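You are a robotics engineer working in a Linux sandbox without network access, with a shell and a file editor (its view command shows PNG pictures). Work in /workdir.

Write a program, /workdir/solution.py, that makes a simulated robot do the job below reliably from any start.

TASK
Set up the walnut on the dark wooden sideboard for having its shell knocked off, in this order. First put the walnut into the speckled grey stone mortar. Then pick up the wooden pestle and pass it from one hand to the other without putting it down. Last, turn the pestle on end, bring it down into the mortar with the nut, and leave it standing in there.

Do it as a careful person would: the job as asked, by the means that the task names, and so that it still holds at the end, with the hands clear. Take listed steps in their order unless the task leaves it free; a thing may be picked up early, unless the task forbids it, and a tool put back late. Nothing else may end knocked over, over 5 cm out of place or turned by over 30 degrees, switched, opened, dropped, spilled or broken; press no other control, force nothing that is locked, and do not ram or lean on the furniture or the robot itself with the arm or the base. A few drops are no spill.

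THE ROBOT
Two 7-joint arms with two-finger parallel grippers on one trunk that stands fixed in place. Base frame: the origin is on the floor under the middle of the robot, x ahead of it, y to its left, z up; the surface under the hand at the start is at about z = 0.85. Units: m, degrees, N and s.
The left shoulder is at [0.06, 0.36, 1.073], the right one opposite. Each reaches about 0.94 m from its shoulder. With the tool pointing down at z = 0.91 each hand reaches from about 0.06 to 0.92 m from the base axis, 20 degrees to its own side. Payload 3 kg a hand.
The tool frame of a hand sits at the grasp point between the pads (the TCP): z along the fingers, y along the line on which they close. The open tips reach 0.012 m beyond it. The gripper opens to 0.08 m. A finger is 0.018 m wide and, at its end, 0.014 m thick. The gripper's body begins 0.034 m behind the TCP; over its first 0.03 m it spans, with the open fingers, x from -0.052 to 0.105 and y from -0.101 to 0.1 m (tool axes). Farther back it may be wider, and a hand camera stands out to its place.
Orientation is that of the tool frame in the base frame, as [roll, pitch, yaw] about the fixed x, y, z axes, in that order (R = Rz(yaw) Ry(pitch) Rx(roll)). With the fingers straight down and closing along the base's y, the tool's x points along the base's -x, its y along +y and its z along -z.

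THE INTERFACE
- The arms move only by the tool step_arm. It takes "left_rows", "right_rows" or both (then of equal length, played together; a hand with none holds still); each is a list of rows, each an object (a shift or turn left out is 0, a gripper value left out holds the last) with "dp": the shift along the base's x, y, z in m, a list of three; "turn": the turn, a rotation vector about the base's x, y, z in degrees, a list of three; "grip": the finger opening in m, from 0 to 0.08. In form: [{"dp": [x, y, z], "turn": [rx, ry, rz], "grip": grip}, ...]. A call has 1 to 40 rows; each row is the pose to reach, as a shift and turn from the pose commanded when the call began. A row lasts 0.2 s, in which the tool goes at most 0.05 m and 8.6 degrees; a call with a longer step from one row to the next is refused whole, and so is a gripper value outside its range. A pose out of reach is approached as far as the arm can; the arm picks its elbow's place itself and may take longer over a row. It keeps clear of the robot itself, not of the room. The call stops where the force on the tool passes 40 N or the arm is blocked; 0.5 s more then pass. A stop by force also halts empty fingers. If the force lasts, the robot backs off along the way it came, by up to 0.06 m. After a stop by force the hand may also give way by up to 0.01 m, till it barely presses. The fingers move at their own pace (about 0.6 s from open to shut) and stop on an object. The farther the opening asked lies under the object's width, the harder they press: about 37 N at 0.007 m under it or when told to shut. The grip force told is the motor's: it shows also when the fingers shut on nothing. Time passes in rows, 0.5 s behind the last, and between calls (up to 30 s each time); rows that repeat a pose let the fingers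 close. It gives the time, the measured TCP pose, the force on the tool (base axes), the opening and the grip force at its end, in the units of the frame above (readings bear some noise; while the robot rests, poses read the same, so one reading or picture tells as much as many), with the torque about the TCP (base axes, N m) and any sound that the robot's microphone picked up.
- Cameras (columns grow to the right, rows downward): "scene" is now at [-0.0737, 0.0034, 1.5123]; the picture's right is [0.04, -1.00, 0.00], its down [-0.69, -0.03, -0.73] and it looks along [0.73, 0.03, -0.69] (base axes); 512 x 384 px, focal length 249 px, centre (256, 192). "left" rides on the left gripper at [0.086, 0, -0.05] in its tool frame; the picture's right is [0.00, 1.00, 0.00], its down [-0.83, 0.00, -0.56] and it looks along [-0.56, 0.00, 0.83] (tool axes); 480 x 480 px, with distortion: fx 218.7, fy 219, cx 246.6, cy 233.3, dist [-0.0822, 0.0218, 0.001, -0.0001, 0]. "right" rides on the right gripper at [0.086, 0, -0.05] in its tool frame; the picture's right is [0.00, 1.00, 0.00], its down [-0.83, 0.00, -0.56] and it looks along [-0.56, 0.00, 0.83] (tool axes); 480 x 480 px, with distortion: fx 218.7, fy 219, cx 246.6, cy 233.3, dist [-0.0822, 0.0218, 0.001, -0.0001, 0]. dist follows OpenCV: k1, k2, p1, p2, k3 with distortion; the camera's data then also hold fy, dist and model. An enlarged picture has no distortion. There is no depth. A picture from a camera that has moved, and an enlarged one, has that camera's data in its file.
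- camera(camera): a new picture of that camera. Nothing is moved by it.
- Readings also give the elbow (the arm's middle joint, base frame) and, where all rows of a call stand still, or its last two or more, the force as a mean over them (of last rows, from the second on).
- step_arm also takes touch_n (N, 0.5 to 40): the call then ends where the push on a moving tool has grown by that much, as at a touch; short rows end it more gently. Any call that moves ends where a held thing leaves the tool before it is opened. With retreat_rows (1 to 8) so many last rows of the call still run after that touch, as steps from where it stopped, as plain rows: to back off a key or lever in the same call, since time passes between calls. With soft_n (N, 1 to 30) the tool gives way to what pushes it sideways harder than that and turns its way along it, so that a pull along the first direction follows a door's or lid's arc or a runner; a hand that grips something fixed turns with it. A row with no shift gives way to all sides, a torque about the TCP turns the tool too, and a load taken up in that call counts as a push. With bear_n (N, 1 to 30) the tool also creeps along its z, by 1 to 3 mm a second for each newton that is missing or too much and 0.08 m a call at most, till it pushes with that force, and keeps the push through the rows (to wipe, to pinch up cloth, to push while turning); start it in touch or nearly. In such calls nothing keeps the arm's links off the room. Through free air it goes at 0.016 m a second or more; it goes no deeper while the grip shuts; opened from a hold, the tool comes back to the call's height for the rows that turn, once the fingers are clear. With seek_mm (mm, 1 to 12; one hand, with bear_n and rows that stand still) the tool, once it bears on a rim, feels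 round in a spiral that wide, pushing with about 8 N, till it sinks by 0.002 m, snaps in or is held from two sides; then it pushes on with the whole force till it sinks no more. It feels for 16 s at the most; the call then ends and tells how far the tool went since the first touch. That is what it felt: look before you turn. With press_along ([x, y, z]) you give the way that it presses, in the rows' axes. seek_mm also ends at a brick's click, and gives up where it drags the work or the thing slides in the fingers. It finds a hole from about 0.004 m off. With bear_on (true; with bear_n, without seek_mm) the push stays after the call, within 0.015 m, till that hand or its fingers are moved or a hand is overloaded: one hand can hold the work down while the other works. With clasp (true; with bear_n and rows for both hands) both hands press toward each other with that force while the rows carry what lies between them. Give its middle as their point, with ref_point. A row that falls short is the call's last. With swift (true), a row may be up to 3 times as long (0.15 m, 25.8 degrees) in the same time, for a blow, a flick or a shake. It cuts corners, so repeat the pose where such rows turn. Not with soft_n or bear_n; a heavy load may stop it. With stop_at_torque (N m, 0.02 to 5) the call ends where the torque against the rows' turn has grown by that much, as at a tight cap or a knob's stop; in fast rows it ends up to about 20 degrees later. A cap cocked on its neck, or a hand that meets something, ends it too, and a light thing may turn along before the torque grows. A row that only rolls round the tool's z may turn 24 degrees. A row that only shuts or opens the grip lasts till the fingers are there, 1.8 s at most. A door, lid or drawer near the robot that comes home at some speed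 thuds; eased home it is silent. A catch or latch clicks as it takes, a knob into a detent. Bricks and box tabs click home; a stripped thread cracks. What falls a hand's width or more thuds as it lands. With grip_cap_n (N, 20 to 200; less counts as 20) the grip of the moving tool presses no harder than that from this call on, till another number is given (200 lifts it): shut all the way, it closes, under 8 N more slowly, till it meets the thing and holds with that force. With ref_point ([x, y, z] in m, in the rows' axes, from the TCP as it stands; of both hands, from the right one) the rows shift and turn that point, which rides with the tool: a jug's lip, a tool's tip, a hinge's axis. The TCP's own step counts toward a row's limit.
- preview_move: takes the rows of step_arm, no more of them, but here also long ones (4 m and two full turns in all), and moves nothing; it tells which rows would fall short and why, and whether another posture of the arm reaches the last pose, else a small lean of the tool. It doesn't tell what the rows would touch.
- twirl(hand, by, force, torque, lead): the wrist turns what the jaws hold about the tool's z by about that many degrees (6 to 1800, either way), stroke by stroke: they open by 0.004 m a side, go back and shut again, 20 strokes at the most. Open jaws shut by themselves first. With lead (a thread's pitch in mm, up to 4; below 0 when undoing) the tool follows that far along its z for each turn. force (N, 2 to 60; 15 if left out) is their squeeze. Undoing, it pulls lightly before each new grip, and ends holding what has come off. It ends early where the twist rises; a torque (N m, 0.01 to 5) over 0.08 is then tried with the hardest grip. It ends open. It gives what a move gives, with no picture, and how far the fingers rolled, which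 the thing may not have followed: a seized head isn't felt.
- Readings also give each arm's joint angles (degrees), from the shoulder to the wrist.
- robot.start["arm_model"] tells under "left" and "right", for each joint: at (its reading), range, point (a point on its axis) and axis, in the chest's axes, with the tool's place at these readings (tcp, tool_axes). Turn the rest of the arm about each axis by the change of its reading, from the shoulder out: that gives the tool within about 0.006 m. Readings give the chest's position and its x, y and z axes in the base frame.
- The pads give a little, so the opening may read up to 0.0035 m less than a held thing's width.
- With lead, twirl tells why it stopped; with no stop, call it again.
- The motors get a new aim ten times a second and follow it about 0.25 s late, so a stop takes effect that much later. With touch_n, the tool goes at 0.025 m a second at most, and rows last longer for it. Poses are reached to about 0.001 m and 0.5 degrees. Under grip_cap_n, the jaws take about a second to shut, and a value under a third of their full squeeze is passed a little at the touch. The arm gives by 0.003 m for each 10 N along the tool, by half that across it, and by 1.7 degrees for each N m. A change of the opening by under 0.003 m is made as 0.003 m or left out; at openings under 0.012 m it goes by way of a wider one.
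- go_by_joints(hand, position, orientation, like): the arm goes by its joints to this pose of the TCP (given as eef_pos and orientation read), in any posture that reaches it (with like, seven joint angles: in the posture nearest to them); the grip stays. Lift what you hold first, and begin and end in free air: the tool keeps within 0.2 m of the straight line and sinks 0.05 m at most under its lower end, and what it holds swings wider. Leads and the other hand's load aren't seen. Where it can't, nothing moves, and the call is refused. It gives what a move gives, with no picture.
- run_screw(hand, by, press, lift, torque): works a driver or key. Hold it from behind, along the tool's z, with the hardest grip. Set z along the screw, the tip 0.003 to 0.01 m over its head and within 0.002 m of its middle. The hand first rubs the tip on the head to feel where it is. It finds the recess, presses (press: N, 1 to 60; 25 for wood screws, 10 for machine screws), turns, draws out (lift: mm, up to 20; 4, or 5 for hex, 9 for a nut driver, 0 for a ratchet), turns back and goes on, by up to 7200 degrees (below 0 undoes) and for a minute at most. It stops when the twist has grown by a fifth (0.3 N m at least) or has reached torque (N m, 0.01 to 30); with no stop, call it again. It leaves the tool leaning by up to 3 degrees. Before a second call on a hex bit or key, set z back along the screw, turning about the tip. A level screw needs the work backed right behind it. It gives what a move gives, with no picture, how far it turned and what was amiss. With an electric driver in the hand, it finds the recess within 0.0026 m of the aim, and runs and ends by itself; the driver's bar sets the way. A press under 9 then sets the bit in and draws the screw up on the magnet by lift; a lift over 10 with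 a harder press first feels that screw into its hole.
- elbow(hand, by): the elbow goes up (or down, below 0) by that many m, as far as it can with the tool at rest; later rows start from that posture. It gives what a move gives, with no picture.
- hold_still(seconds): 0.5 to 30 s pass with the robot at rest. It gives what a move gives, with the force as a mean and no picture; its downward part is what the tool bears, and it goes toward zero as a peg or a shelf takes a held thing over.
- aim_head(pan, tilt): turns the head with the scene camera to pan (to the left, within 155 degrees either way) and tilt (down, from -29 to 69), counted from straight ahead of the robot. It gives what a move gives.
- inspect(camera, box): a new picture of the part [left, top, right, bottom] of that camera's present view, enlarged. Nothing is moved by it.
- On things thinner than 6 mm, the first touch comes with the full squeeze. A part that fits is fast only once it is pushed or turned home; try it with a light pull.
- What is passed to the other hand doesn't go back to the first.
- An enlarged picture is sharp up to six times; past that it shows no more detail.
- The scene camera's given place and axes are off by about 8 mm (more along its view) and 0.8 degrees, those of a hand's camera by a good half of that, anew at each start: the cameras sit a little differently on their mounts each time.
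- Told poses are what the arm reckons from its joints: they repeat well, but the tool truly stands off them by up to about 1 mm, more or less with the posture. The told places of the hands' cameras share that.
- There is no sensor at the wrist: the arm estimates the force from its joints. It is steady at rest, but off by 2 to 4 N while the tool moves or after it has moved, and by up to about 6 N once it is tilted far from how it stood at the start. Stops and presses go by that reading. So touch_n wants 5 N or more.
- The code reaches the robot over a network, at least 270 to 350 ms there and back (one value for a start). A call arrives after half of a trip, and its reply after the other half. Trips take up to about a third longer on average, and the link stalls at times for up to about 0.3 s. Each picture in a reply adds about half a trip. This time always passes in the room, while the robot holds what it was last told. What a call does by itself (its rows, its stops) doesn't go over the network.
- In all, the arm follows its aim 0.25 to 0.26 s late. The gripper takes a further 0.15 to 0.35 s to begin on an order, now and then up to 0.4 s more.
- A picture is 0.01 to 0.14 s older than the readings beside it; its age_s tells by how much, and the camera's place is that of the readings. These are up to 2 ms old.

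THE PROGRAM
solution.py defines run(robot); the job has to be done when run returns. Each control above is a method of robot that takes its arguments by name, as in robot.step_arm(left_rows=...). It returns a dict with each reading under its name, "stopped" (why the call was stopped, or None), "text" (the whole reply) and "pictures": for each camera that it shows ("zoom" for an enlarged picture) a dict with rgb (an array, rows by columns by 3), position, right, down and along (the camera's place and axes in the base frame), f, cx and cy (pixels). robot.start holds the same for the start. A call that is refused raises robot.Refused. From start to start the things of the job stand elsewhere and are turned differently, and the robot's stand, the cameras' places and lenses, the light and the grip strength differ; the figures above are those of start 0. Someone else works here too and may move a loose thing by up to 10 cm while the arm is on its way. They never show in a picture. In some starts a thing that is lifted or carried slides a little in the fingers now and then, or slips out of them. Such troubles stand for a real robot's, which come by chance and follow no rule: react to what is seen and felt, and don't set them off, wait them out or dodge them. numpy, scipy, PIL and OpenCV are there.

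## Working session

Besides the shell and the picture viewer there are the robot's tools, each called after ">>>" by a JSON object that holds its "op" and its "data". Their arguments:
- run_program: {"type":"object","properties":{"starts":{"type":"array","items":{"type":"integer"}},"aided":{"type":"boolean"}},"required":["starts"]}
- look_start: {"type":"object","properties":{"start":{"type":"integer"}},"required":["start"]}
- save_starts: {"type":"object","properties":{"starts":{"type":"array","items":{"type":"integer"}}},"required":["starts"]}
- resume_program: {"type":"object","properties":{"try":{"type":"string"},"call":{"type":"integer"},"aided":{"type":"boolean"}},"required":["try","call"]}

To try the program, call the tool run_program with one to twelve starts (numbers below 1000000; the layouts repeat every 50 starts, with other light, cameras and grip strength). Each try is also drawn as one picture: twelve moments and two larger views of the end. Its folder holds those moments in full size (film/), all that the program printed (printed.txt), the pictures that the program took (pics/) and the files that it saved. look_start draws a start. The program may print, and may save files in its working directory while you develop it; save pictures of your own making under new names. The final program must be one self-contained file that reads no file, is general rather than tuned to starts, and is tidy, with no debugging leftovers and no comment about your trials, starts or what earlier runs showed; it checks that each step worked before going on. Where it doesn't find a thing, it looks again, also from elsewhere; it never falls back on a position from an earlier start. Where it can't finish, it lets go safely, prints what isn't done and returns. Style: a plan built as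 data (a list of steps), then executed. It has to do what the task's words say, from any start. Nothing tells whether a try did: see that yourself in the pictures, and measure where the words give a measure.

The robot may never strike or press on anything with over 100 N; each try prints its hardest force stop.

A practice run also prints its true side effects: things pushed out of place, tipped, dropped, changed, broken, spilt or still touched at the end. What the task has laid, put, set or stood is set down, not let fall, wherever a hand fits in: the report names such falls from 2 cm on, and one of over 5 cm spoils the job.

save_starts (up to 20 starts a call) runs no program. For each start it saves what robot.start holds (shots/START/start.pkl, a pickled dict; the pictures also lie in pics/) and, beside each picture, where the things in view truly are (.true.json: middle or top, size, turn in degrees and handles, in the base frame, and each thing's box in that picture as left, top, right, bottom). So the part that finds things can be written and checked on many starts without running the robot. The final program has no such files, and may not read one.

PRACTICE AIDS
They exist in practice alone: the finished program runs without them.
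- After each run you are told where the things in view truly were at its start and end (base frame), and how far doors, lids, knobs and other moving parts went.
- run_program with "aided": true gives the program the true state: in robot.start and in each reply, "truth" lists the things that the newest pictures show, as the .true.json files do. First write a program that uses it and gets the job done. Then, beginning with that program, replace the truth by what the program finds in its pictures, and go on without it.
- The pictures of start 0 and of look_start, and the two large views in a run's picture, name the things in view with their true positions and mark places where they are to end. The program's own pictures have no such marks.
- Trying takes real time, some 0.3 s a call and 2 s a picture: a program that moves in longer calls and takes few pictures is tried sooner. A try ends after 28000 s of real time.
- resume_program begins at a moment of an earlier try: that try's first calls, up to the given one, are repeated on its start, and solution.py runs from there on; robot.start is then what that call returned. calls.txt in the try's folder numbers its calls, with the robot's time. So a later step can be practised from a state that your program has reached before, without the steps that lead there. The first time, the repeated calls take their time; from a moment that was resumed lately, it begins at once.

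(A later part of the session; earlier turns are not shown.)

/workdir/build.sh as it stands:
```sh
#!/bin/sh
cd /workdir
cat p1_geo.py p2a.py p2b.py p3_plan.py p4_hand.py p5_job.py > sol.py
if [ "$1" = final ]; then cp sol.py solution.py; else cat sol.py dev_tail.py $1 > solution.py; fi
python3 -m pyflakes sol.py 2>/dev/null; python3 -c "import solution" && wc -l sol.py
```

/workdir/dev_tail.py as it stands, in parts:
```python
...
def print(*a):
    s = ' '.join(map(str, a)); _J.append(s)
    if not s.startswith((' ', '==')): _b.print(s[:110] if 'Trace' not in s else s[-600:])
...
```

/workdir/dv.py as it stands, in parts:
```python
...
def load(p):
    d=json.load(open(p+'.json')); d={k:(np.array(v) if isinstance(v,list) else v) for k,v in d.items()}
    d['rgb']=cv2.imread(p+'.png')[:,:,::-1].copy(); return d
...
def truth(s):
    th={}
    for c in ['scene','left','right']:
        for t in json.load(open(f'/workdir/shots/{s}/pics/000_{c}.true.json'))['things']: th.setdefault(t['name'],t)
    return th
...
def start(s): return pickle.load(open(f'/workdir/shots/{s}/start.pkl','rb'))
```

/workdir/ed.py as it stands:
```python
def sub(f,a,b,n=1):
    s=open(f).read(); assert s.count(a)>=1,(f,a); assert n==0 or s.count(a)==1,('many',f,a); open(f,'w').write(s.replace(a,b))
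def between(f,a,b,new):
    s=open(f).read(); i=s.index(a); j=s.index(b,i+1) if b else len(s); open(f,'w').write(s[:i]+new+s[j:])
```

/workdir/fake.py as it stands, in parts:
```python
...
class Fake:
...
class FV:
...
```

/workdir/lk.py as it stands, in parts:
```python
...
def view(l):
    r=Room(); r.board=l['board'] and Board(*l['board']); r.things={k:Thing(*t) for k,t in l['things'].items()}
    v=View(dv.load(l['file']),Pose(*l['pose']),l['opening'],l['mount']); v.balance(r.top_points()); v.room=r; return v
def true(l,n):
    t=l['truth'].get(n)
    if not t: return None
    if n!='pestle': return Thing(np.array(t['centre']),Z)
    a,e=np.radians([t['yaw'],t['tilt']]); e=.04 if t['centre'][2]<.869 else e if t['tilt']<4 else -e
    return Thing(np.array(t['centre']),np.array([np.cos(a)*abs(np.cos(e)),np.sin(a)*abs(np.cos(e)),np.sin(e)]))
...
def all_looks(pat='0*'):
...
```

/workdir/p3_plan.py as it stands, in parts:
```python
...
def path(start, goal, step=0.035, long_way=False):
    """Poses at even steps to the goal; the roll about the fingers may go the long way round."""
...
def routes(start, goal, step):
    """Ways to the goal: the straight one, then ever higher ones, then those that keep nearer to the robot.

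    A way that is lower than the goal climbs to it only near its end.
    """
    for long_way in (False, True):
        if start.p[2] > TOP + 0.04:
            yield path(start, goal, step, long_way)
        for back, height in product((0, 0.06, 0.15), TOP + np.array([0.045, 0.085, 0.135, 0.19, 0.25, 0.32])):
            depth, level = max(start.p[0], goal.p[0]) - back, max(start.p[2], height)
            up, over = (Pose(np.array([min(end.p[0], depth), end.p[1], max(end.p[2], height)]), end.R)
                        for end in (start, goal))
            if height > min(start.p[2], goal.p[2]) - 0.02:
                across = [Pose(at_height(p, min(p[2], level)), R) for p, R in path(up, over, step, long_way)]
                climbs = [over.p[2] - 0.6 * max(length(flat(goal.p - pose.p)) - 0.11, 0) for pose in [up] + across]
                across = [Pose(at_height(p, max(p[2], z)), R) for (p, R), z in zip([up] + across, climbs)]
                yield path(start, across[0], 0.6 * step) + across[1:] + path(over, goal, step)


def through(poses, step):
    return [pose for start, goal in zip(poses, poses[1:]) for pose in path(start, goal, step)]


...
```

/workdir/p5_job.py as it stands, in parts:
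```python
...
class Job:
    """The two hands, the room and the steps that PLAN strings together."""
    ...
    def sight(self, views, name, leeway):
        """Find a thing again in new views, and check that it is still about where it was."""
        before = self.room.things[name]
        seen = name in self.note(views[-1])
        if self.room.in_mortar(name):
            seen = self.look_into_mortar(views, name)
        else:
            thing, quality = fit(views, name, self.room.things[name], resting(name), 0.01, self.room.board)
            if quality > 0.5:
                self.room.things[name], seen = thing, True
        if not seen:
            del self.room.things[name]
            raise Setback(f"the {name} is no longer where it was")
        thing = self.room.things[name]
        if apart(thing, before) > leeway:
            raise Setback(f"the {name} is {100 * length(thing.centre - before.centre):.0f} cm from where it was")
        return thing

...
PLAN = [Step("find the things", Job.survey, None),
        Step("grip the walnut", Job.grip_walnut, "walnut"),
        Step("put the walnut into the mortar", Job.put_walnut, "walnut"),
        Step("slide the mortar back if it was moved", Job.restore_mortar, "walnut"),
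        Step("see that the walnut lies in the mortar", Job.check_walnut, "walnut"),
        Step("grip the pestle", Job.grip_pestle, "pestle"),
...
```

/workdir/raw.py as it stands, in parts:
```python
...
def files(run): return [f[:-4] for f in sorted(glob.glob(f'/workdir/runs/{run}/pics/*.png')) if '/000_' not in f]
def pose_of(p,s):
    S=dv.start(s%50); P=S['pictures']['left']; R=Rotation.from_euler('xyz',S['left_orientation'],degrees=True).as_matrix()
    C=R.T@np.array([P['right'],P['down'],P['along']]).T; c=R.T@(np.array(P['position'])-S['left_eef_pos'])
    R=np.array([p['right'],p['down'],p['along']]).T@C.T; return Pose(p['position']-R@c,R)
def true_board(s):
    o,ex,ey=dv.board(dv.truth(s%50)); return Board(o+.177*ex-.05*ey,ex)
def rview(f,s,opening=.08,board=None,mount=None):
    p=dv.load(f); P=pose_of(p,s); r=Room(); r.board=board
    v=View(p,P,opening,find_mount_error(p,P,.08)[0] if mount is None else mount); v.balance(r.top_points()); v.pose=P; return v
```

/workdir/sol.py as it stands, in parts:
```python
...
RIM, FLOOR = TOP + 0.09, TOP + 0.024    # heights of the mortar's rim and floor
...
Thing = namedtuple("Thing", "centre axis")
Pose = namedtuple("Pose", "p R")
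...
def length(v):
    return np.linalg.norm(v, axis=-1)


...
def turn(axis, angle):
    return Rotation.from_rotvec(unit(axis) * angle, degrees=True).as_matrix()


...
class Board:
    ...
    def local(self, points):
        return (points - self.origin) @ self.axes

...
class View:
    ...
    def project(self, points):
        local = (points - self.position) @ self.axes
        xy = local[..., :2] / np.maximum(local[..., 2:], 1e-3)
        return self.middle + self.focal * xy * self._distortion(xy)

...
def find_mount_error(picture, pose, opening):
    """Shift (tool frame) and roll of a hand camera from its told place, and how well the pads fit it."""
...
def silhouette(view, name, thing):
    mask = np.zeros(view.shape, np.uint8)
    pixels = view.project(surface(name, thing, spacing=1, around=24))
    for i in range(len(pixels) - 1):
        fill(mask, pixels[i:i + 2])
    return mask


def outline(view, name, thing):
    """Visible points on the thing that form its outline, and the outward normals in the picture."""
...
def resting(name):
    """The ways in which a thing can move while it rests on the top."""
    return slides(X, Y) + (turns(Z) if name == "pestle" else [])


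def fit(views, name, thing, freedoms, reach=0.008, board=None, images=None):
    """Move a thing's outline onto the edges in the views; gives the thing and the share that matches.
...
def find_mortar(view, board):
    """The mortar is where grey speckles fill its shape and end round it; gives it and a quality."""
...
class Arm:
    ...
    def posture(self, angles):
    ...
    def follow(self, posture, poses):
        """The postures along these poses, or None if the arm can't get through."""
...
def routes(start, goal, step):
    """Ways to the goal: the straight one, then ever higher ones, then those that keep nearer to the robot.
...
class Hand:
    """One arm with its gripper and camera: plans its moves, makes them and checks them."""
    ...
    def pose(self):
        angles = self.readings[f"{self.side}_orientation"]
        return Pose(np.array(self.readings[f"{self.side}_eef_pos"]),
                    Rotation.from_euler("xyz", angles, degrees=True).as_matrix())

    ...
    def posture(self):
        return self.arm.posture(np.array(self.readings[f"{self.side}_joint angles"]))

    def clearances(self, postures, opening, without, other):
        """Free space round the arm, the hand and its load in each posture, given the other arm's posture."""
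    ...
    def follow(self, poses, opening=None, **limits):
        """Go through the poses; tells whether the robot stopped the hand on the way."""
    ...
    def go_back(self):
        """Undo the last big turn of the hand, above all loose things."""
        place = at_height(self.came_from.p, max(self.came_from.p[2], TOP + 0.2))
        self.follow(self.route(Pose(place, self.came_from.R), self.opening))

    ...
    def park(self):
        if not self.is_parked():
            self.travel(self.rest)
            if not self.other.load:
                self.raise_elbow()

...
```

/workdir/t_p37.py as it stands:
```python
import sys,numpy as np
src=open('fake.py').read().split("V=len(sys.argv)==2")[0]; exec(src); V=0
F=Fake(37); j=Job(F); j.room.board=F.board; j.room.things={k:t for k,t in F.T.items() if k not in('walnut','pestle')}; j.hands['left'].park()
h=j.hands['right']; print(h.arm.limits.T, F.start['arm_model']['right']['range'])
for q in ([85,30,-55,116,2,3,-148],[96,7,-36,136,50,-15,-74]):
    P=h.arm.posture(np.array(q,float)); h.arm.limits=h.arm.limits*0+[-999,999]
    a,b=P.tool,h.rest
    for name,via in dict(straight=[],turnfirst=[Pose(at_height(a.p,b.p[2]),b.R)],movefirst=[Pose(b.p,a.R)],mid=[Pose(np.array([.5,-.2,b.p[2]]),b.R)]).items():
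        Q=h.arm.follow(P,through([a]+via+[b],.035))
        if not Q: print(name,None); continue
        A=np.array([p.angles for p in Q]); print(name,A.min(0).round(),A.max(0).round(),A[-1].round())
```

```bash
cd /workdir && python3 - <<'E'
from ed import sub
sub('p3_plan.py','''                yield path(start, across[0], 0.6 * step) + across[1:] + path(over, goal, step)
''','''                yield path(start, across[0], 0.6 * step) + across[1:] + path(over, goal, step)
    if min(start.p[2], goal.p[2]) > RIM:
        for corner in (Pose(goal.p, start.R), Pose(start.p, goal.R)):
            yield through([start, corner, goal], step)
''')
sub('p3_plan.py','''    A way that is lower than the goal climbs to it only near its end.
''','''    A way that is lower than the goal climbs to it only near its end. The last two turn on the spot.
''')
E
./build.sh; python3 fake.py 37 38; cat raw.py; cat runs/028_start43/printed.txt; grep -n camera runs/028_start43/calls.txt | cut -c1-60 | tr '\n' ';'; cat p2a.py
```

```text
1652 sol.py
37 197s cpu23 Rw sl180 lee64 | rel6 lee20 | elb | Lp sl66 lee29 | Rp sl-48 lee4 | W0.36/0.6 | rel48 lee35 | elb | elb | elb | elb | elb | elb | elb | elb | elb | elb | elb | elb | elb | elb | elb | elb | elb | elb | elb | elb | elb | elb | elb | elb | elb 
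    !! 26 Setback at 'take the hands clear': the right hand has no free way. ... Not done: take the hands clear
"""views from the pictures of a run without a dev log"""
import glob,dv,numpy as np
from sol import *
np.set_printoptions(precision=1,suppress=True,linewidth=220)
def files(run): return [f[:-4] for f in sorted(glob.glob(f'/workdir/runs/{run}/pics/*.png')) if '/000_' not in f]
def pose_of(p,s):
    S=dv.start(s%50); P=S['pictures']['left']; R=Rotation.from_euler('xyz',S['left_orientation'],degrees=True).as_matrix()
    C=R.T@np.array([P['right'],P['down'],P['along']]).T; c=R.T@(np.array(P['position'])-S['left_eef_pos'])
    R=np.array([p['right'],p['down'],p['along']]).T@C.T; return Pose(p['position']-R@c,R)
def true_board(s):
    o,ex,ey=dv.board(dv.truth(s%50)); return Board(o+.177*ex-.05*ey,ex)
def rview(f,s,opening=.08,board=None,mount=None):
    p=dv.load(f); P=pose_of(p,s); r=Room(); r.board=board
    v=View(p,P,opening,find_mount_error(p,P,.08)[0] if mount is None else mount); v.balance(r.top_points()); v.pose=P; return v
Setback at 'put the walnut into the mortar': the walnut has left the left hand.
Setback at 'put the walnut into the mortar': the mortar is no longer where it was.
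Setback at 'stand the pestle in the mortar': the mortar is no longer where it was.
Setback at 'stand the pestle in the mortar': the pestle has left the left hand.
Done: the walnut is in the mortar, and the pestle has changed hands and stands in it.
2:2 2.0 s camera;4:4 5.1 s camera;8:8 22.9 s camera;10:10 27.9 s camera;16:16 44.7 s camera;20:20 59.4 s camera;22:22 65.0 s camera;26:26 74.6 s camera;29:29 80.4 s camera;31:31 85.4 s camera;39:39 98.7 s camera;41:41 103.2 s camera;43:43 108.3 s camera;49:49 128.0 s camera;50:50 128.5 s camera;58:58 150.7 s camera;59:59 151.2 s camera;63:63 163.3 s camera;69:69 180.8 s camera;71:71 186.3 s camera;73:73 191.5 s camera;80:80 215.1 s camera;82:82 220.7 s camera;84:84 225.6 s camera;90:90 239.3 s camera;92:92 242.2 s camera;94:94 247.4 s camera;101:101 268.2 s camera;102:102 268.8 s camera;110:110 285.2 s camera;111:111 285.7 s camera;# ---------------------------------------------------------------- pictures

def sample(image, pixels, outside=0.0):
    """Values of a one-channel image at (column, row) positions."""
    return ndimage.map_coordinates(image, [pixels[..., 1], pixels[..., 0]], order=1, cval=outside)


def fill(mask, pixels):
    """Paint the convex hull of the pixel positions into the mask."""
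    hull = cv2.convexHull(np.round(np.clip(pixels, -9000, 9000) * 16).astype(np.int32).reshape(-1, 2))
    cv2.fillConvexPoly(mask, hull, 1, shift=4)


class View:
    """A hand camera's picture with its geometry."""

    def __init__(self, picture, pose, opening, mount_error):
        self.rgb = cv2.GaussianBlur(np.asarray(picture["rgb"], np.float32), (0, 0), 0.8) + 4
        self.shape = self.rgb.shape[:2]
        self.hands = [(pose, opening)]                      # those that may be in the way
        self.position = np.array(picture["position"]) + pose.R @ mount_error[:3]
        told = np.array([picture["right"], picture["down"], picture["along"]]).T
        self.axes = turn(told[:, 2], mount_error[3]) @ told
        self.focal = np.array([picture["f"], picture.get("fy", picture["f"])])
        self.middle = np.array([picture["cx"], picture["cy"]]) - 0.5
        self.radial = np.array(picture.get("dist", (0, 0)))[:2]
        self.covered = np.zeros(self.shape, np.uint8)       # by what the hand carries

    def _distortion(self, xy):
        r2 = np.minimum((xy ** 2).sum(-1, keepdims=True), 9)
        return 1 + self.radial[0] * r2 + self.radial[1] * r2 ** 2

    def project(self, points):
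        local = (points - self.position) @ self.axes
        xy = local[..., :2] / np.maximum(local[..., 2:], 1e-3)
        return self.middle + self.focal * xy * self._distortion(xy)

    def on_level(self, pixels, z):
        """Where the rays through these pixels meet a height."""
        seen = xy = (pixels - self.middle) / self.focal
        for _ in range(6):
            xy = seen / self._distortion(xy)
        rays = np.concatenate([xy, np.ones_like(xy[..., :1])], axis=-1) @ self.axes.T
        return self.position + rays * (z - self.position[2]) / np.minimum(rays[..., 2:], -1e-3)

    def scale(self, point):
        """Pixels a metre at this point."""
        return self.focal[0] / max((point - self.position) @ self.axes[:, 2], 0.02)

    def shows(self, points):
        """Which points lie in the picture and not behind a hand or its load."""
        pixels = self.project(points)
        shown = ((pixels > 3) & (pixels < np.array(self.shape[::-1]) - 4)).all(-1)
        for pose, opening in self.hands:
            eye = (self.position - pose.p) @ pose.R
            rays = ((points - self.position) @ pose.R)[..., None, None, :] + 1e-9
            crossings = (hand_boxes(opening)[:8] + [[-0.0008], [0.0008]] - eye) / rays
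            enter, leave = crossings.min(-2).max(-1), crossings.max(-2).min(-1)
            shown &= ~((enter < np.minimum(leave, 0.97)) & (leave > 0)).any(-1)
        return shown & (sample(self.covered, pixels) == 0)

    def balance(self, top_points):
        """Colour maps that don't depend on the light, with the dark wood at these points as reference."""
        pixels = self.project(top_points[self.shows(top_points)]).astype(int)
        wood = self.rgb[pixels[:, 1], pixels[:, 0]] if len(pixels) > 20 else self.rgb.reshape(-1, 3)
        red, green, blue = np.moveaxis(self.rgb / np.median(wood, axis=0) * [1.5, 1, 0.72], 2, 0)
        self.bright = green
        self.pale = (0.3 - (red - blue) / (red + blue)) / 0.14
        self.grey = np.clip(self.pale, 0, 1)
        self.tan = np.maximum(green - 1.15 * blue, 0)
        self.yellow = (blue < 0.475 * green) & (self.tan > 0.8)


def strongest_fall(image, pixels, normals, reach):
    """Along each normal: how far away the image falls most steeply, and by how much."""
    reach = int(np.ceil(reach))
    steps = np.arange(-reach - 4, reach + 5)
    profiles = sample(image, pixels[:, None] + steps[:, None] * normals[:, None], np.nan)
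    falls = np.nan_to_num(ndimage.correlate1d(profiles, [0.2, 0.4, 0.4, 0, -0.4, -0.4, -0.2], axis=1))
    best = np.argmax((falls * (1 - 0.4 * (steps / reach) ** 2))[:, 4:-4], axis=1) + 4
    before, peak, after = (falls[np.arange(len(best)), best + k] for k in (-1, 0, 1))
    fraction = 0.5 * (after - before) / np.maximum(2 * peak - before - after, 1e-9)
    return steps[best] + np.clip(fraction, -1, 1), peak


def robust_step(slopes, misses, weights, spread):
    """Least-squares change of the parameters, in which far-off misses count little."""
    step, trust = np.zeros(slopes.shape[1]), np.ones(len(misses))
    for _ in range(6):
        weighted = slopes.T * (weights * trust)
        step = np.linalg.solve(weighted @ slopes + 0.05 * np.eye(len(step)), weighted @ misses)
        trust = 1 / (1 + ((misses - slopes @ step) / spread) ** 2) ** 2
    return step


def pad_edges(opening):
    """Points on the outline of the dark finger pads with their ways along it and outward (tool frame)."""
    half, rows = opening / 2, []
    for side, t in product((-1, 1), np.linspace(0.15, 0.85, 8)):
        across = side * (half + 0.002 + 0.0065 * t)
        rows += [[(0.00875, across, 0.0097), Y, Z],
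                 [(-0.00875, across, -0.0056), Y, -X],
                 [(0.00875, side * (half + 0.0093), -0.005 + 0.014 * t), Z, side * Y]]
    return np.moveaxis(np.array(rows), 1, 0)


def find_mount_error(picture, pose, opening):
    """Shift (tool frame) and roll of a hand camera from its told place, and how well the pads fit it."""
    points, along, outward = pad_edges(opening) @ pose.R.T
    points = points + pose.p
    view = View(picture, pose, opening, np.zeros(4))
    dark = -np.log(view.rgb.mean(2))
    sideways, depths = np.arange(-0.014, 0.0141, 0.0007), np.arange(-0.024, 0.0241, 0.002)
    shifts = np.array(list(product(sideways, sideways, depths))) @ view.axes.T
    inside, outside = (sample(dark, view.project(points + step * outward - shifts[:, None]))
                       for step in (-0.001, 0.001))
    error = np.append(shifts[np.argmax(np.clip(inside - outside, -0.5, 0.5).mean(1))] @ pose.R, 0)
    nudges = np.diag([0.001, 0.001, 0.001, 0.5])
    for _ in range(3):
        view = View(picture, pose, opening, error)
        pixels = view.project(points)
        tangents = unit(view.project(points + 0.001 * along) - pixels)
        normals = view.project(points + 0.001 * outward) - pixels
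        normals = unit(normals - tangents * (normals * tangents).sum(1, keepdims=True))
        misses, falls = strongest_fall(dark, pixels, normals, 4)
        slopes = np.stack([((View(picture, pose, opening, error + nudge).project(points) - pixels) * normals).sum(1)
                           for nudge in nudges], axis=1)
        error = error + nudges @ robust_step(slopes, misses, np.clip(falls / 0.4, 0, 1), 2.5)
    return error, np.mean((np.abs(misses) < 2) & (falls > 0.2))
```

```bash
cd /workdir && cat p2b.py
```

```text
# ---------------------------------------------------------- finding things

def surface(name, thing, spacing=0.004, around=48):
    """Grid of points on a thing: along its outline by round its axis."""
    corners = np.array(PROFILE[name], float)
    rings = np.concatenate([np.linspace(a, b, int(length(b - a) / spacing) + 1, endpoint=False)
                            for a, b in zip(corners, corners[1:])] + [corners[-1:]])
    axes = frame(thing.axis, X if abs(thing.axis[0]) < 0.7 else Y)
    angles = np.linspace(0, 2 * np.pi, around + 1)[:, None]
    circle = np.cos(angles) * axes[:, 0] + np.sin(angles) * axes[:, 1]
    return thing.centre + rings[:, :1, None] * thing.axis + rings[:, 1:, None] * circle


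def silhouette(view, name, thing):
    mask = np.zeros(view.shape, np.uint8)
    pixels = view.project(surface(name, thing, spacing=1, around=24))
    for i in range(len(pixels) - 1):
        fill(mask, pixels[i:i + 2])
    return mask


def outline(view, name, thing):
    """Visible points on the thing that form its outline, and the outward normals in the picture."""
    points = surface(name, thing)
    pixels = view.project(points)
    a, b = pixels[1:, 1:] - pixels[:-1, :-1], pixels[1:, :-1] - pixels[:-1, 1:]
    facing = a[..., 0] * b[..., 1] > a[..., 1] * b[..., 0]
    i, j = np.nonzero(facing != np.roll(facing, 1, axis=1))
    k, m = np.nonzero(facing[1:] != facing[:-1])
    first = np.concatenate([points[i, j], points[k + 1, m]])
    second = np.concatenate([points[i + 1, j], points[k + 1, m + 1]])
    middles = (first + second) / 2
    normals = unit(view.project(second) - view.project(first))[:, ::-1] * [1, -1]
    mask = silhouette(view, name, thing).astype(float)
    fall = sum(side * sample(mask, view.project(middles) - 2.5 * side * normals) for side in (1, -1))
    keep = (np.abs(fall) > 0.7) & view.shows(middles)
    return middles[keep], (normals * np.sign(fall)[:, None])[keep]


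def slides(*directions):
    return [(0.001 * unit(d), np.zeros(3)) for d in directions]


def turns(*axes):
    return [(np.zeros(3), 0.015 * unit(a)) for a in axes]


def resting(name):
    """The ways in which a thing can move while it rests on the top."""
    return slides(X, Y) + (turns(Z) if name == "pestle" else [])


def fit(views, name, thing, freedoms, reach=0.008, board=None, images=None):
    """Move a thing's outline onto the edges in the views; gives the thing and the share that matches.

    With a board, only the outline that stands against its top counts. The thing is
    brighter than what surrounds it in the images.
    """
    images = images or [v.grey if name == "mortar" else np.log(v.tan + 0.15) for v in views]
    shifts, spins = np.moveaxis(np.array(freedoms), 1, 0)
    for share in (1, 0.8, 0.5, 0.3, 0.2, 0):
        slopes, misses, falls, spreads = [], [], [], []
        for view, image in zip(views, images):
            points, normals = outline(view, name, thing)
            if board is not None:
                keep = board.local(view.on_level(view.project(points), TOP))[:, 0] < -0.012
                points, normals = points[keep], normals[keep]
            pixels, scale = view.project(points), view.scale(thing.centre)
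            span, leeway = max(3, share * reach * scale), max(2, 0.0018 * scale)
            miss, fall = strongest_fall(image, pixels, normals, span)
            moved = points + shifts[:, None] + np.cross(spins[:, None], points - thing.centre)
            slopes.append(((view.project(moved) - pixels) * normals).sum(-1).T / leeway)
            misses.append(miss / leeway)
            falls.append(fall)
            spreads.append(np.full(len(miss), max(2.5, 0.5 * span) / leeway))
        slopes, misses, falls, spreads = map(np.concatenate, (slopes, misses, falls, spreads))
        if len(misses) < 12:
            return thing, 0.0
        step = robust_step(slopes, misses, np.clip(falls / 0.1, 0, 4), spreads)
        thing = Thing(thing.centre + step @ shifts, Rotation.from_rotvec(step @ spins).apply(thing.axis))
    return thing, float(np.mean((np.abs(misses - slopes @ step) < 1) & (falls > 0.15)))


def better(*finds):
    return max(finds, key=lambda find: find[1])


def find_board(views):
    """The sideboard, from the line where its top meets the wall and from the record player's tone arm."""
    along, angles, places = np.arange(-0.15, 0.3, 0.005), np.arange(-14, 14.1, 0.25), np.arange(0.6, 1.05, 0.002)
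    x = places[:, None] - np.tan(np.radians(angles))[:, None, None] * along
    edge = np.stack(np.broadcast_arrays(x, along, TOP), axis=-1)
    score = 0
    for view in views:
        wall = view.grey * np.clip(view.bright / 1.5, 0, 1)
        beyond, before = (sample(wall, view.project(edge + step * X), np.nan) for step in (0.009, -0.009))
        score = score + np.nan_to_num(beyond - before).mean(-1) / len(views)
    i, j = np.unravel_index(np.argmax(score), score.shape)
    if score[i, j] < 0.1:
        return None
    board = Board(places[j] * X, turn(Z, angles[i]) @ X)

    along = np.arange(0.1, 0.75, 0.002)
    rod = board.place(np.arange(-0.37, -0.21, 0.005), along[:, None], TOP + 0.119)
    score = 0
    for view in views:
        white = view.grey * np.clip(view.bright / 2, 0, 1)
        right, on, left = (sample(white, view.project(rod + step * Y), np.nan) for step in (-0.018, 0, 0.018))
        score = np.maximum(score, np.nan_to_num(on - np.maximum(left, right)).mean(-1))
    if score.max() < 0.35:
        return None
    return Board(board.place(0, along[np.argmax(score)] - 0.05, 0), board.axes[:, 0])


def find_mortar(view, board):
    """The mortar is where grey speckles fill its shape and end round it; gives it and a quality."""
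    shade = np.log(view.bright)
    speckles = cv2.medianBlur(np.abs(shade - cv2.GaussianBlur(shade, (0, 0), 3)).astype(np.float32), 5)
    stone = view.grey * np.clip((cv2.blur(speckles, (5, 5)) - 0.035) / 0.035, 0, 1)
    places = board.place(np.arange(-TOP_DEPTH + 0.03, -0.055, 0.008)[:, None],
                         np.arange(-TOP_FREE + 0.02, -0.04, 0.008), MIDDLE["mortar"]).reshape(-1, 1, 3)
    body = np.concatenate([radius * CIRCLE[::2] + z * Z for radius, z in
                           ((0.037, -0.035), (0.055, 0.005), (0.058, 0.045), (0.03, 0.045))])
    seen = view.shows(places + body)
    within, beyond = (sample(stone, view.project(places + size * body)) * seen for size in (1, 1.7))
    score = (within - 0.5 * beyond).sum(1) / np.maximum(seen.sum(1), 0.6 * len(body))
    best = None, 0.0
    for _ in range(3):
        if score.max() > 0.4:
            guess = Thing(places[np.argmax(score), 0], Z)
            mortar, edges = fit([view], "mortar", guess, resting("mortar"), 0.012, board)
            best = better(best, (mortar, edges * min(1, score.max() / 0.6)))
            score[length(places[:, 0] - guess.centre) < 0.025] = 0
    return best


def blobs(view, board, mask):
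    """Patches of the mask that lie on the sideboard in full view, each as a mask and its pixels."""
    square = np.ones((3, 3), np.uint8)
    mask = cv2.morphologyEx(mask.astype(np.uint8), cv2.MORPH_CLOSE, square)
    mask = cv2.morphologyEx(ndimage.binary_fill_holes(mask).astype(np.uint8), cv2.MORPH_OPEN, square)
    count, labels, stats, middles = cv2.connectedComponentsWithStats(mask)
    for label in range(1, count):
        place = view.on_level(middles[label], MIDDLE["pestle"])
        if stats[label, cv2.CC_STAT_AREA] >= 25 and board.inset(place) > -0.012:
            patch = labels == label
            fringe = patch & ~ndimage.binary_erosion(patch)
            if view.shows(view.on_level(np.argwhere(fringe)[:, ::-1], TOP)).mean() > 0.96:
                yield patch, np.argwhere(patch)[:, ::-1].astype(float)


def overlap(a, b):
    return np.logical_and(a, b).sum() / max(np.logical_or(a, b).sum(), 1)


def match_blob(view, name, mask, pixels):
    """Best place of a lying thing to explain a patch, and how well the two overlap."""
    level = MIDDLE[name] + (0 if name == "pestle" else np.mean(PROFILE[name], axis=0)[0])
    spots = view.on_level(pixels, level)
    guesses = [Thing(at_height(view.on_level(pixels.mean(0), level), MIDDLE[name]), Z)]
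    if name == "pestle":
        axis = np.linalg.eigh(np.cov(spots.T))[1][:, -1]
        along = (spots - spots.mean(0)) @ axis
        centre = spots.mean(0) + axis * (along.min() + along.max()) / 2
        guesses = [Thing(centre, unit(side * axis + 0.045 * Z)) for side in (1, -1)]
    best = None, 0.0
    for thing in guesses:
        if overlap(silhouette(view, name, thing), mask) > 0.35:
            thing, edges = fit([view], name, thing, resting(name))
            match = overlap(silhouette(view, name, thing), mask) * (0.6 + 0.4 * edges)
            best = better(best, (thing, match))
    return best


def find_things(view, board, wanted):
    """Those of the wanted things that this view shows well on the sideboard: name -> (thing, quality)."""
    found = {}
    taken = np.zeros(view.shape, np.uint8)
    mortar, quality = find_mortar(view, board)
    if quality > 0.6:
        found["mortar"] = mortar, quality
        taken |= silhouette(view, "mortar", mortar)
    for names, masks in ((["tin"], [view.yellow, view.tan > 0.8]),
                         (["pestle", "block", "walnut"], [view.tan > level for level in (0.2, 0.29, 0.38, 0.48)])):
        options = [(name, mask, *match_blob(view, name, mask, pixels))
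                   for whole in masks for mask, pixels in blobs(view, board, whole & (taken == 0))
                   for name in names if name in wanted]
        for name, mask, thing, match in sorted(options, key=lambda option: -option[3]):
            enough = 0.62 if name in ("walnut", "pestle") else 0.5
            if match > enough and name not in found and taken[mask].mean() < 0.3:
                found[name] = thing, match
                taken |= cv2.dilate(silhouette(view, name, thing), np.ones((5, 5), np.uint8))
    return found


def coloured_in_mortar(view, mortar):
    """Mask of what is not grey within the mortar's opening."""
    opening = np.zeros(view.shape, np.uint8)
    fill(opening, view.project(at_height(mortar.centre, RIM) + 0.048 * CIRCLE))
    return (cv2.blur(view.grey, (3, 3)) < 0.3) & (opening > view.covered)


def find_nut_in_mortar(views, mortar):
    """The walnut as a coloured disc on the mortar's floor, or None."""
    view, steps = views[-1], np.arange(-0.028, 0.029, 0.002)
    places = np.array([at_height(mortar.centre, FLOOR) + (x, y, 0.0155)
                       for x, y in product(steps, steps) if np.hypot(x, y) < 0.028])
    disc = np.concatenate([r * CIRCLE for r in (0.005, 0.01, 0.014)]) @ frame(places[0] - view.position, X).T
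    score = sample(coloured_in_mortar(view, mortar).astype(float), view.project(places[:, None] + disc)).mean(1)
    if score.max() < 0.4:
        return None
    guess = Thing(places[score > score.max() - 0.02].mean(0), Z)
    nut, quality = fit([view], "walnut", guess, resting("walnut"), 0.005, images=[-view.pale])
    return nut if quality > 0.4 else None


def find_pestle_in_mortar(views, mortar):
    """The pestle with its head on the mortar's floor, upright or leaning on the rim; or None."""
    floor = at_height(mortar.centre, FLOOR)
    masks = [coloured_in_mortar(view, mortar) | (view.tan > 0.3) for view in views]

    def match(thing):
        inner = [silhouette(view, "pestle", thing) for view in views]
        outer = [cv2.dilate(shape, np.ones((9, 9), np.uint8)) > shape for shape in inner]
        return sum(2 * mask[shape > 0].sum() - int(shape.sum()) - mask[fringe].sum()
                   for mask, shape, fringe in zip(masks, inner, outer))
    guesses, stances = [], ((0.007, 0), (0.017, 0), (0.018, 19), (0.005, 28), (-0.022, 31), (-0.015, 40), (-0.03, 49))
    for way, (aside, lean) in product(CIRCLE, stances):
        up = turn(np.cross(Z, way), lean) @ Z
        guesses.append(Thing(floor + aside * way + 0.075 * up, -up))
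    fits = [fit(views, "pestle", guess, slides(X, Y) + turns(X, Y)) for guess in sorted(guesses, key=match)[-4:]]
    return better((None, 0), *((thing, edges * max(match(thing), 1)) for thing, edges in fits if edges > 0.4))[0]


def find_held_pestle(views, pose, hold):
    """The pestle in a hand, where it may have slid along the pads or swung between them; or None.

    The farther it is from how it was held, the better it has to match.
    """
    before = to_base(pose, hold)
    fits = [fit(views, "pestle", before, slides(X, Y, Z))]
    for angle in (0, -8, 8, -18, 18, -30, 30):
        guess = to_base(Pose(pose.p, pose.R @ turn(Y, angle)), hold)
        pivots = [(np.cross(spin, guess.centre - pose.p), spin)
                  for _, spin in turns(pose.R[:, 1], np.cross(pose.R[:, 1], guess.axis))]
        fits.append(fit(views, "pestle", guess, slides(X, Y, Z) + pivots))
    return better((None, 0.25), *((pestle, quality * (1 - 0.04 * angle_between(pestle.axis, before.axis) ** 0.5))
                                  for pestle, quality in fits
                                  if length(np.cross(pestle.centre - pose.p, pestle.axis)) < 0.016))[0]


def register(view, mortar, board):
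    """Correct the place of a far camera a little, so that it sees the mortar where close views saw it."""
    seen, quality = fit([view], "mortar", mortar, slides(*view.axes.T[:2]), 0.01, board)
    if quality > 0.5 and apart(seen, mortar) < 0.009:
        view.position = view.position + mortar.centre - seen.centre
    return view
```

```bash
cd /workdir && ls runs/028_start43/pics/{016,058,059,110,111}*.png; cat > t_43.py <<'E'
from raw import *
import cv2
s=43; b=true_board(s); th=dv.truth(s); m=Thing(np.array(th['mortar']['centre']),Z); print(b.local(m.centre)*1000)
F=files('028_start43'); mount={}
for f in F[:2]:
    p=dv.load(f); mount[f.split('_')[-1]]=find_mount_error(p,pose_of(p,s),.08)[0]
ims=[]
for f in F:
    t=f.split('/')[-1]
    if t[:3] not in('016','020','058','059','110','111'): continue
    v=rview(f,s,.03,b,mount[t[4:]]); a,q=fit([v],'mortar',m,resting('mortar'),.01,b); c,qq=find_mortar(v,b)
    print(t,(a.centre-m.centre)*1000,round(q,2),c and (c.centre-m.centre)*1000,round(qq,2))
    im=cv2.imread(f+'.png'); P,_=outline(v,'mortar',a)
    for u in v.project(P)[::2]: cv2.circle(im,tuple(u.astype(int).tolist()),1,(0,0,255),-1)
    ims.append(cv2.resize(im,(360,360),interpolation=cv2.INTER_AREA))
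cv2.imwrite('v/a.jpg',np.vstack([np.hstack(ims[:3]),np.hstack(ims[3:])]))
E
python3 t_43.py
```

```text
runs/028_start43/pics/058_right.png
runs/028_start43/pics/111_left.png
[ -96.1 -309.2  895. ]
058_right [0. 0. 0.] 0.0 None 0.0
111_left [-34.7  20.    0. ] 0.55 None 0.0ls: cannot access 'runs/028_start43/pics/016*.png': No such file or directory
ls: cannot access 'runs/028_start43/pics/059*.png': No such file or directory
ls: cannot access 'runs/028_start43/pics/110*.png': No such file or directory
Traceback (most recent call last):
  File "/workdir/t_43.py", line 16, in <module>
    cv2.imwrite('v/a.jpg',np.vstack([np.hstack(ims[:3]),np.hstack(ims[3:])]))
                                                        ~~~~~~~~~^^^^^^^^^
ValueError: need at least one array to concatenate
```

View /workdir/v/a.jpg

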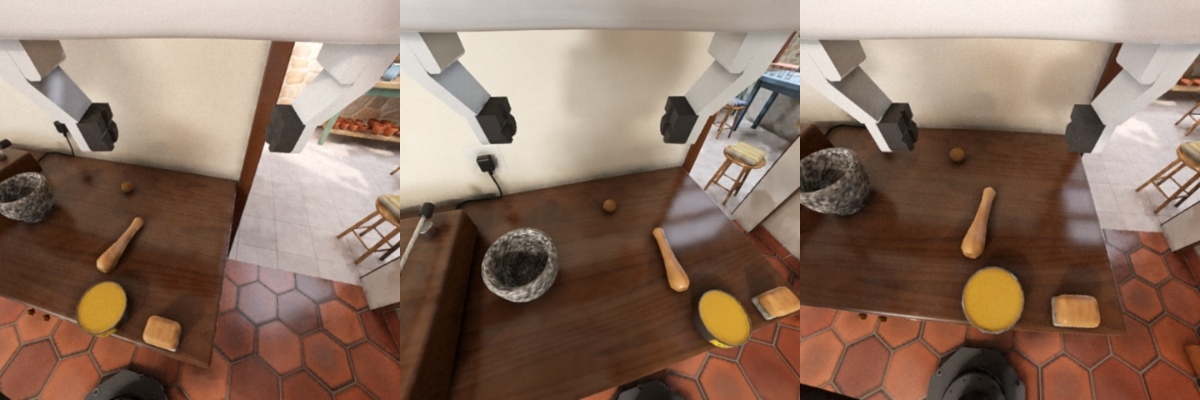

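```bash
cd /workdir && ls runs/028_start43/pics/*.png | sed 's/.*\///' | tr '\n' ' '; sed -n '11,30p;55,66p' runs/028_start43/calls.txt | cut -c1-70 | tr '\n' ';'
```

```text
000_left.png 000_right.png 000_scene.png 002_right.png 004_left.png 011_left.png 014_left.png 022_left.png 028_right.png 031_right.png 036_right.png 040_right.png 043_right.png 053_right.png 056_right.png 058_right.png 067_right.png 068_left.png 078_left.png 079_right.png 085_left.png 092_left.png 095_left.png 097_left.png 106_left.png 108_left.png 111_left.png 118_left.png 120_left.png 122_left.png 131_left.png 132_right.png 141_left.png 142_right.png 11 31.4 s step_arm;12 33.0 s step_arm;13 39.8 s step_arm;14 41.1 s hold_still;15 44.4 s step_arm;16 44.7 s camera;17 53.0 s step_arm;18 54.7 s elbow;19 59.1 s step_arm;20 59.4 s camera;21 64.7 s step_arm;22 65.0 s camera;23 68.4 s step_arm;24 70.0 s step_arm;25 74.3 s step_arm;26 74.6 s camera;27 76.6 s hold_still;28 80.0 s step_arm;29 80.4 s camera;30 85.1 s step_arm;55 144.2 s step_arm;56 145.2 s step_arm;57 150.4 s step_arm;58 150.7 s camera;59 151.2 s camera;60 153.8 s hold_still;61 157.3 s step_arm;62 163.0 s step_arm;63 163.3 s camera;64 168.6 s step_arm;65 171.8 s step_arm;66 173.2 s hold_still;
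```

```bash
cd /workdir && sed -i "s/('016','020','058','059','110','111')/('036','043','078','079','141','142')/" t_43.py && python3 t_43.py
```

```text
[ -96.1 -309.2  895. ]
036_right [ 0.6 -2.   0. ] 0.35 None 0.0
043_right [0.2 0.2 0. ] 0.58 None 0.0
078_left [-0.8 -0.3  0. ] 0.85 [-0.8 -0.3  0. ] 0.85
079_right [-6.5 -0.9  0. ] 0.24 [37.4 -4.8  0. ] 0.33
141_left [-0.3  0.8  0. ] 1.0 None 0.0
142_right [-1.4 -3.2  0. ] 0.69 [-78.4 198.3   0. ] 0.23
```

View /workdir/v/a.jpg

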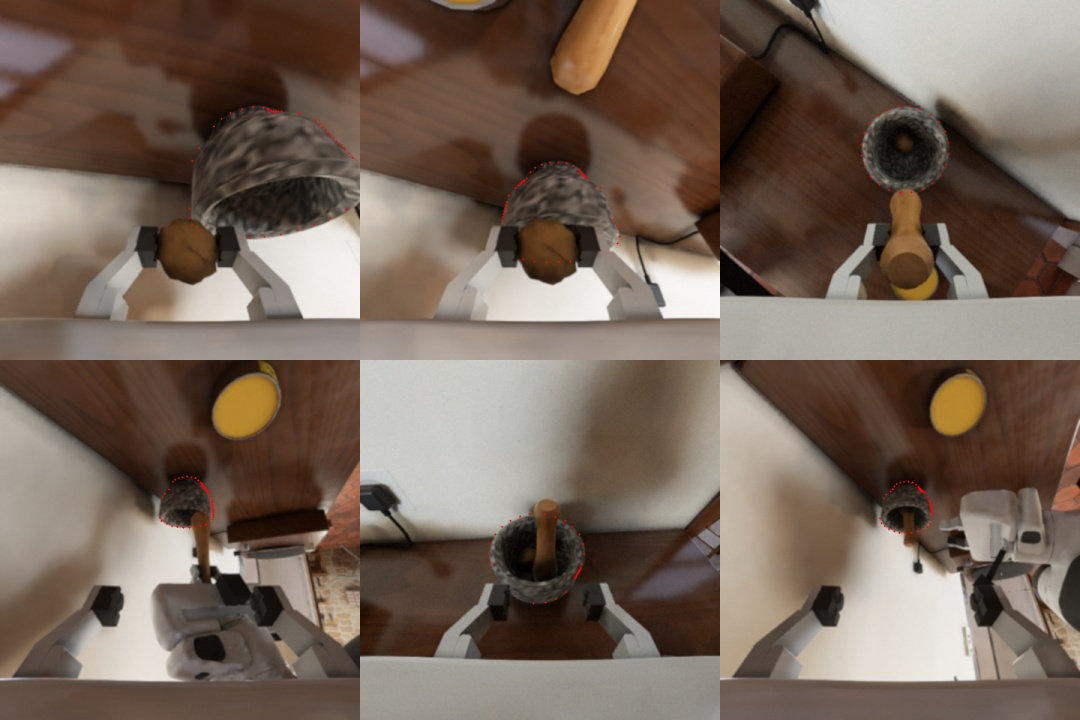

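```bash
cd /workdir && cat lk.py; ls runs/*/looks.pkl | wc -l
```

```text
"""recorded looks of a run as Views"""
import pickle,glob,os,dv,numpy as np
from sol import *
np.set_printoptions(precision=1,suppress=True,linewidth=220)
def looks(run):
    L=pickle.load(open(f'/workdir/runs/{run}/looks.pkl','rb')); fs=[f[:-4] for f in sorted(glob.glob(f'/workdir/runs/{run}/pics/*.png')) if '/000_' not in f]
    assert len(L)==len(fs),(len(L),len(fs))
    for l,f in zip(L,fs): l['file']=f; l['tag']=run[:3]+'s'+run[9:]+f":{l['n']:03d}"+l['side'][0]
    return L
def view(l):
    r=Room(); r.board=l['board'] and Board(*l['board']); r.things={k:Thing(*t) for k,t in l['things'].items()}
    v=View(dv.load(l['file']),Pose(*l['pose']),l['opening'],l['mount']); v.balance(r.top_points()); v.room=r; return v
def true(l,n):
    t=l['truth'].get(n)
    if not t: return None
    if n!='pestle': return Thing(np.array(t['centre']),Z)
    a,e=np.radians([t['yaw'],t['tilt']]); e=.04 if t['centre'][2]<.869 else e if t['tilt']<4 else -e
    return Thing(np.array(t['centre']),np.array([np.cos(a)*abs(np.cos(e)),np.sin(a)*abs(np.cos(e)),np.sin(e)]))
def draw(v,items,z=2):
    im=cv2.resize(np.clip(v.rgb,0,255).astype(np.uint8),None,fx=z,fy=z,interpolation=cv2.INTER_CUBIC)[:,:,::-1].copy()
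    for (n,t),c in zip(items,[(0,255,0),(255,0,255),(255,255,0),(0,0,255)]*3):
        if t is not None:
            for p in (v.project(outline(v,n,t)[0])+.5)*z-.5: cv2.circle(im,tuple(np.round(p).astype(int).tolist()),1,c,-1)
    return im
def all_looks(pat='0*'):
    out=[]
    for d in sorted(glob.glob(f'/workdir/runs/{pat}/looks.pkl')):
        seen=[]
        try: L=looks(d.split('/')[-2])
        except AssertionError: continue
        for l in L:
            key=np.r_[l['pose'][0]*20,l['pose'][1].ravel()*3,l['side']=='left',l['opening']*50,*[np.array(t['centre'])*20 for n,t in sorted(l['truth'].items()) if n in('walnut','pestle','mortar')]]
            if l['truth'] and not any(len(k)==len(key) and np.abs(k-key).max()<.3 for k in seen): seen.append(key); out.append(l)
            l['board']=l['board'] or next((m['board'] for m in L if m['board']),None)
    return out
50
```

```bash
cd /workdir && cat > t_mq.py <<'E'
from lk import *
import raw,sys
r=np.random.default_rng(0); rows=[]
def var(v): return [v.grey,np.clip(v.pale,-.3,1),np.clip(v.pale,-.6,1),np.clip(v.pale,-.3,1.3),np.clip(v.pale,-1,2)]
def test(tag,v,m,b,loaded):
    if len(outline(v,'mortar',m)[0])<25: return
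    g=Thing(m.centre+turn(Z,r.uniform(0,360))@X*.004,Z); w=Thing(m.centre+turn(Z,r.uniform(0,360))@X*r.uniform(.03,.08),Z); row=[]
    for im in var(v):
        a,q=fit([v],'mortar',g,resting('mortar'),.01,b,[im]); c,qq=fit([v],'mortar',w,resting('mortar'),.01,b,[im])
        row.append([length(a.centre-m.centre)*1000,q,length(c.centre-w.centre)*1000,qq*(length(c.centre-m.centre)>.01),loaded])
    rows.append((tag,row))
for l in all_looks():
    m=true(l,'mortar')
    if not m or not l['board']: continue
    loaded=l['opening']<.038
    if not loaded and r.random()<.6: continue
    v=view(l)
    if loaded:
        for n in('walnut','pestle'):
            t=true(l,n)
            if t and length(t.centre-l['pose'][0])<.07: v.covered=cv2.dilate(silhouette(v,n,t),np.ones((7,7),np.uint8))
    test(l['tag'],v,m,v.room.board,loaded)
A=np.array([x for _,x in rows])
for ld in(0,1):
    B=A[(A[:,0,4]==ld)&(A[:,:,1].max(1)>0)]; print('loaded',ld,len(B))
    for k in range(A.shape[1]):
        ok=B[:,k,1]>.5; print(' ',k,'fail',(~ok).sum(),'q5',np.percentile(B[:,k,1],5).round(2),'err',np.percentile(B[ok,k,0],[50,90,100]),'false',(B[:,k,3]>.5).sum(),((B[:,k,3]>.5)&(B[:,k,2]<15)).sum(),((B[:,k,3]>.25)&(B[:,k,2]<5)).sum())
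s=43; b=raw.true_board(s); m=Thing(np.array(dv.truth(s)['mortar']['centre']),Z); F=raw.files('028_start43'); p=dv.load(F[0]); mt=find_mount_error(p,raw.pose_of(p,s),.08)[0]
np.set_printoptions(precision=2)
for f in F:
    if f.split('/')[-1][:3] in('036','043','079','142'):
        test(f,raw.rview(f,s,.03,b,mt),m,b,1); print(f[-9:],np.array(rows[-1][1])[:,:2].ravel())
E
python3 t_mq.py
```

```text
loaded 0 210
  0 fail 11 q5 0.51 err [ 2.4  6.9 12.2] false 3 1 0
  1 fail 6 q5 0.59 err [ 2.3  7.  11. ] false 3 1 4
  2 fail 4 q5 0.6 err [ 2.6  7.4 29.9] false 8 1 3
  3 fail 2 q5 0.65 err [ 2.3  6.8 12.6] false 7 1 3
  4 fail 2 q5 0.67 err [ 2.2  6.5 21.9] false 11 4 7
loaded 1 139
  0 fail 1 q5 0.7 err [1.2 2.5 6.8] false 2 0 1
  1 fail 1 q5 0.73 err [1.2 2.4 6.5] false 1 0 2
  2 fail 1 q5 0.71 err [1.1 2.3 6.6] false 2 0 3
  3 fail 0 q5 0.8 err [1.2 2.3 6.3] false 2 0 5
  4 fail 0 q5 0.8 err [1.1 2.1 6. ] false 5 1 7
036_right [2.14 0.35 1.15 0.51 1.38 0.64 1.15 0.51 1.67 0.74]
043_right [0.3  0.58 0.23 0.61 1.23 0.65 0.23 0.62 1.81 0.66]
079_right [6.57 0.24 6.01 0.23 6.41 0.23 5.04 0.27 6.68 0.32]
142_right [3.54 0.69 4.18 0.74 4.59 0.76 4.33 0.73 5.24 0.76]
```

```bash
cd /workdir && python3 - <<'E'
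from ed import sub
sub('p2b.py','''[v.grey if name == "mortar" else''','''[np.clip(v.pale, -0.4, 1.3) if name == "mortar" else''')
sub('p5_job.py','''            thing, quality = fit(views, name, self.room.things[name], resting(name), 0.01, self.room.board)
            if quality > 0.5:
                self.room.things[name], seen = thing, True
''','''            for count in range(len(views), 0, -1):
                thing, quality = fit(views[:count], name, self.room.things[name], resting(name), 0.01, self.room.board)
                if quality > 0.5:
                    self.room.things[name], seen = thing, True
                    break
''')
E
./build.sh; cat >> t_p37.py <<'E'
F=Fake(37); sol.Hand.look=lambda h:FV(); sol.find_board=lambda v:F.board; sol.Hand.past_load=lambda h,v:v; sol.fit=lambda v,n,t,*a,**k:(F.T[n],1)
sol.find_things=lambda v,b,w:{k:(t,1) for k,t in F.T.items() if k in w}
sol.find_nut_in_mortar=lambda *a:F.T['walnut']; sol.find_held_pestle=sol.find_pestle_in_mortar=lambda *a:F.T['pestle']
j=Job(F)
for st in PLAN[:-1]: st.action(j)
j.hands['left'].park(); h=j.hands['right']; lim=h.arm.limits.copy()
for k in range(2):
    print(h.posture.angles,h.pose.p)
    for poses in routes(h.pose,h.rest,.035):
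        h.arm.limits=lim*0+[-999,999]; Q=h.arm.follow(h.posture,poses); h.arm.limits=lim
        if Q: A=np.array([p.angles for p in Q]); m=np.minimum(A-lim[:,0],lim[:,1]-A).min(0); print(f'j{m.argmin()+1}:{m.min():.0f} c{1000*min(h.clearances(Q,.05,(),h.other.posture)):.0f}',end=' | ')
        else: print('-',end=' | ')
    print(); h.go_back()
E
python3 t_p37.py | tail -4
```

```text
1654 sol.py
[  85.46   30.24  -55.4   115.62    1.8     3.33 -148.  ] [0.66 0.03 1.05]
j7:-124 c58 | j7:-126 c51 | j7:-124 c61 | j7:-121 c64 | j7:-160 c66 | j7:-160 c69 | j7:-160 c67 | j7:-151 c65 | j7:-152 c68 | j7:-152 c68 | j3:-63 c56 | j3:-63 c51 | j3:-64 c61 | j3:-66 c64 | j3:-65 c66 | j3:-66 c69 | j3:-68 c67 | j3:-70 c65 | j3:-71 c68 | j3:-72 c68 | j3:-150 c65 | j7:-160 c32 | 
[ 95.79   7.02 -36.39 136.38  49.93 -14.94 -74.33] [0.45 0.1  1.05]
j3:-77 c164 | - | j3:-74 c170 | j3:-76 c173 | j6:-59 c134 | j6:-54 c137 | j3:-82 c175 | j6:-70 c130 | j6:-73 c130 | j6:-69 c131 | j7:-161 c158 | j7:-164 c146 | j7:-158 c170 | j7:-153 c173 | j7:-274 c131 | j7:-274 c125 | j3:-147 c175 | j7:-236 c35 | j7:-220 c30 | j7:-207 c27 | - | j3:-73 c160 | 
```

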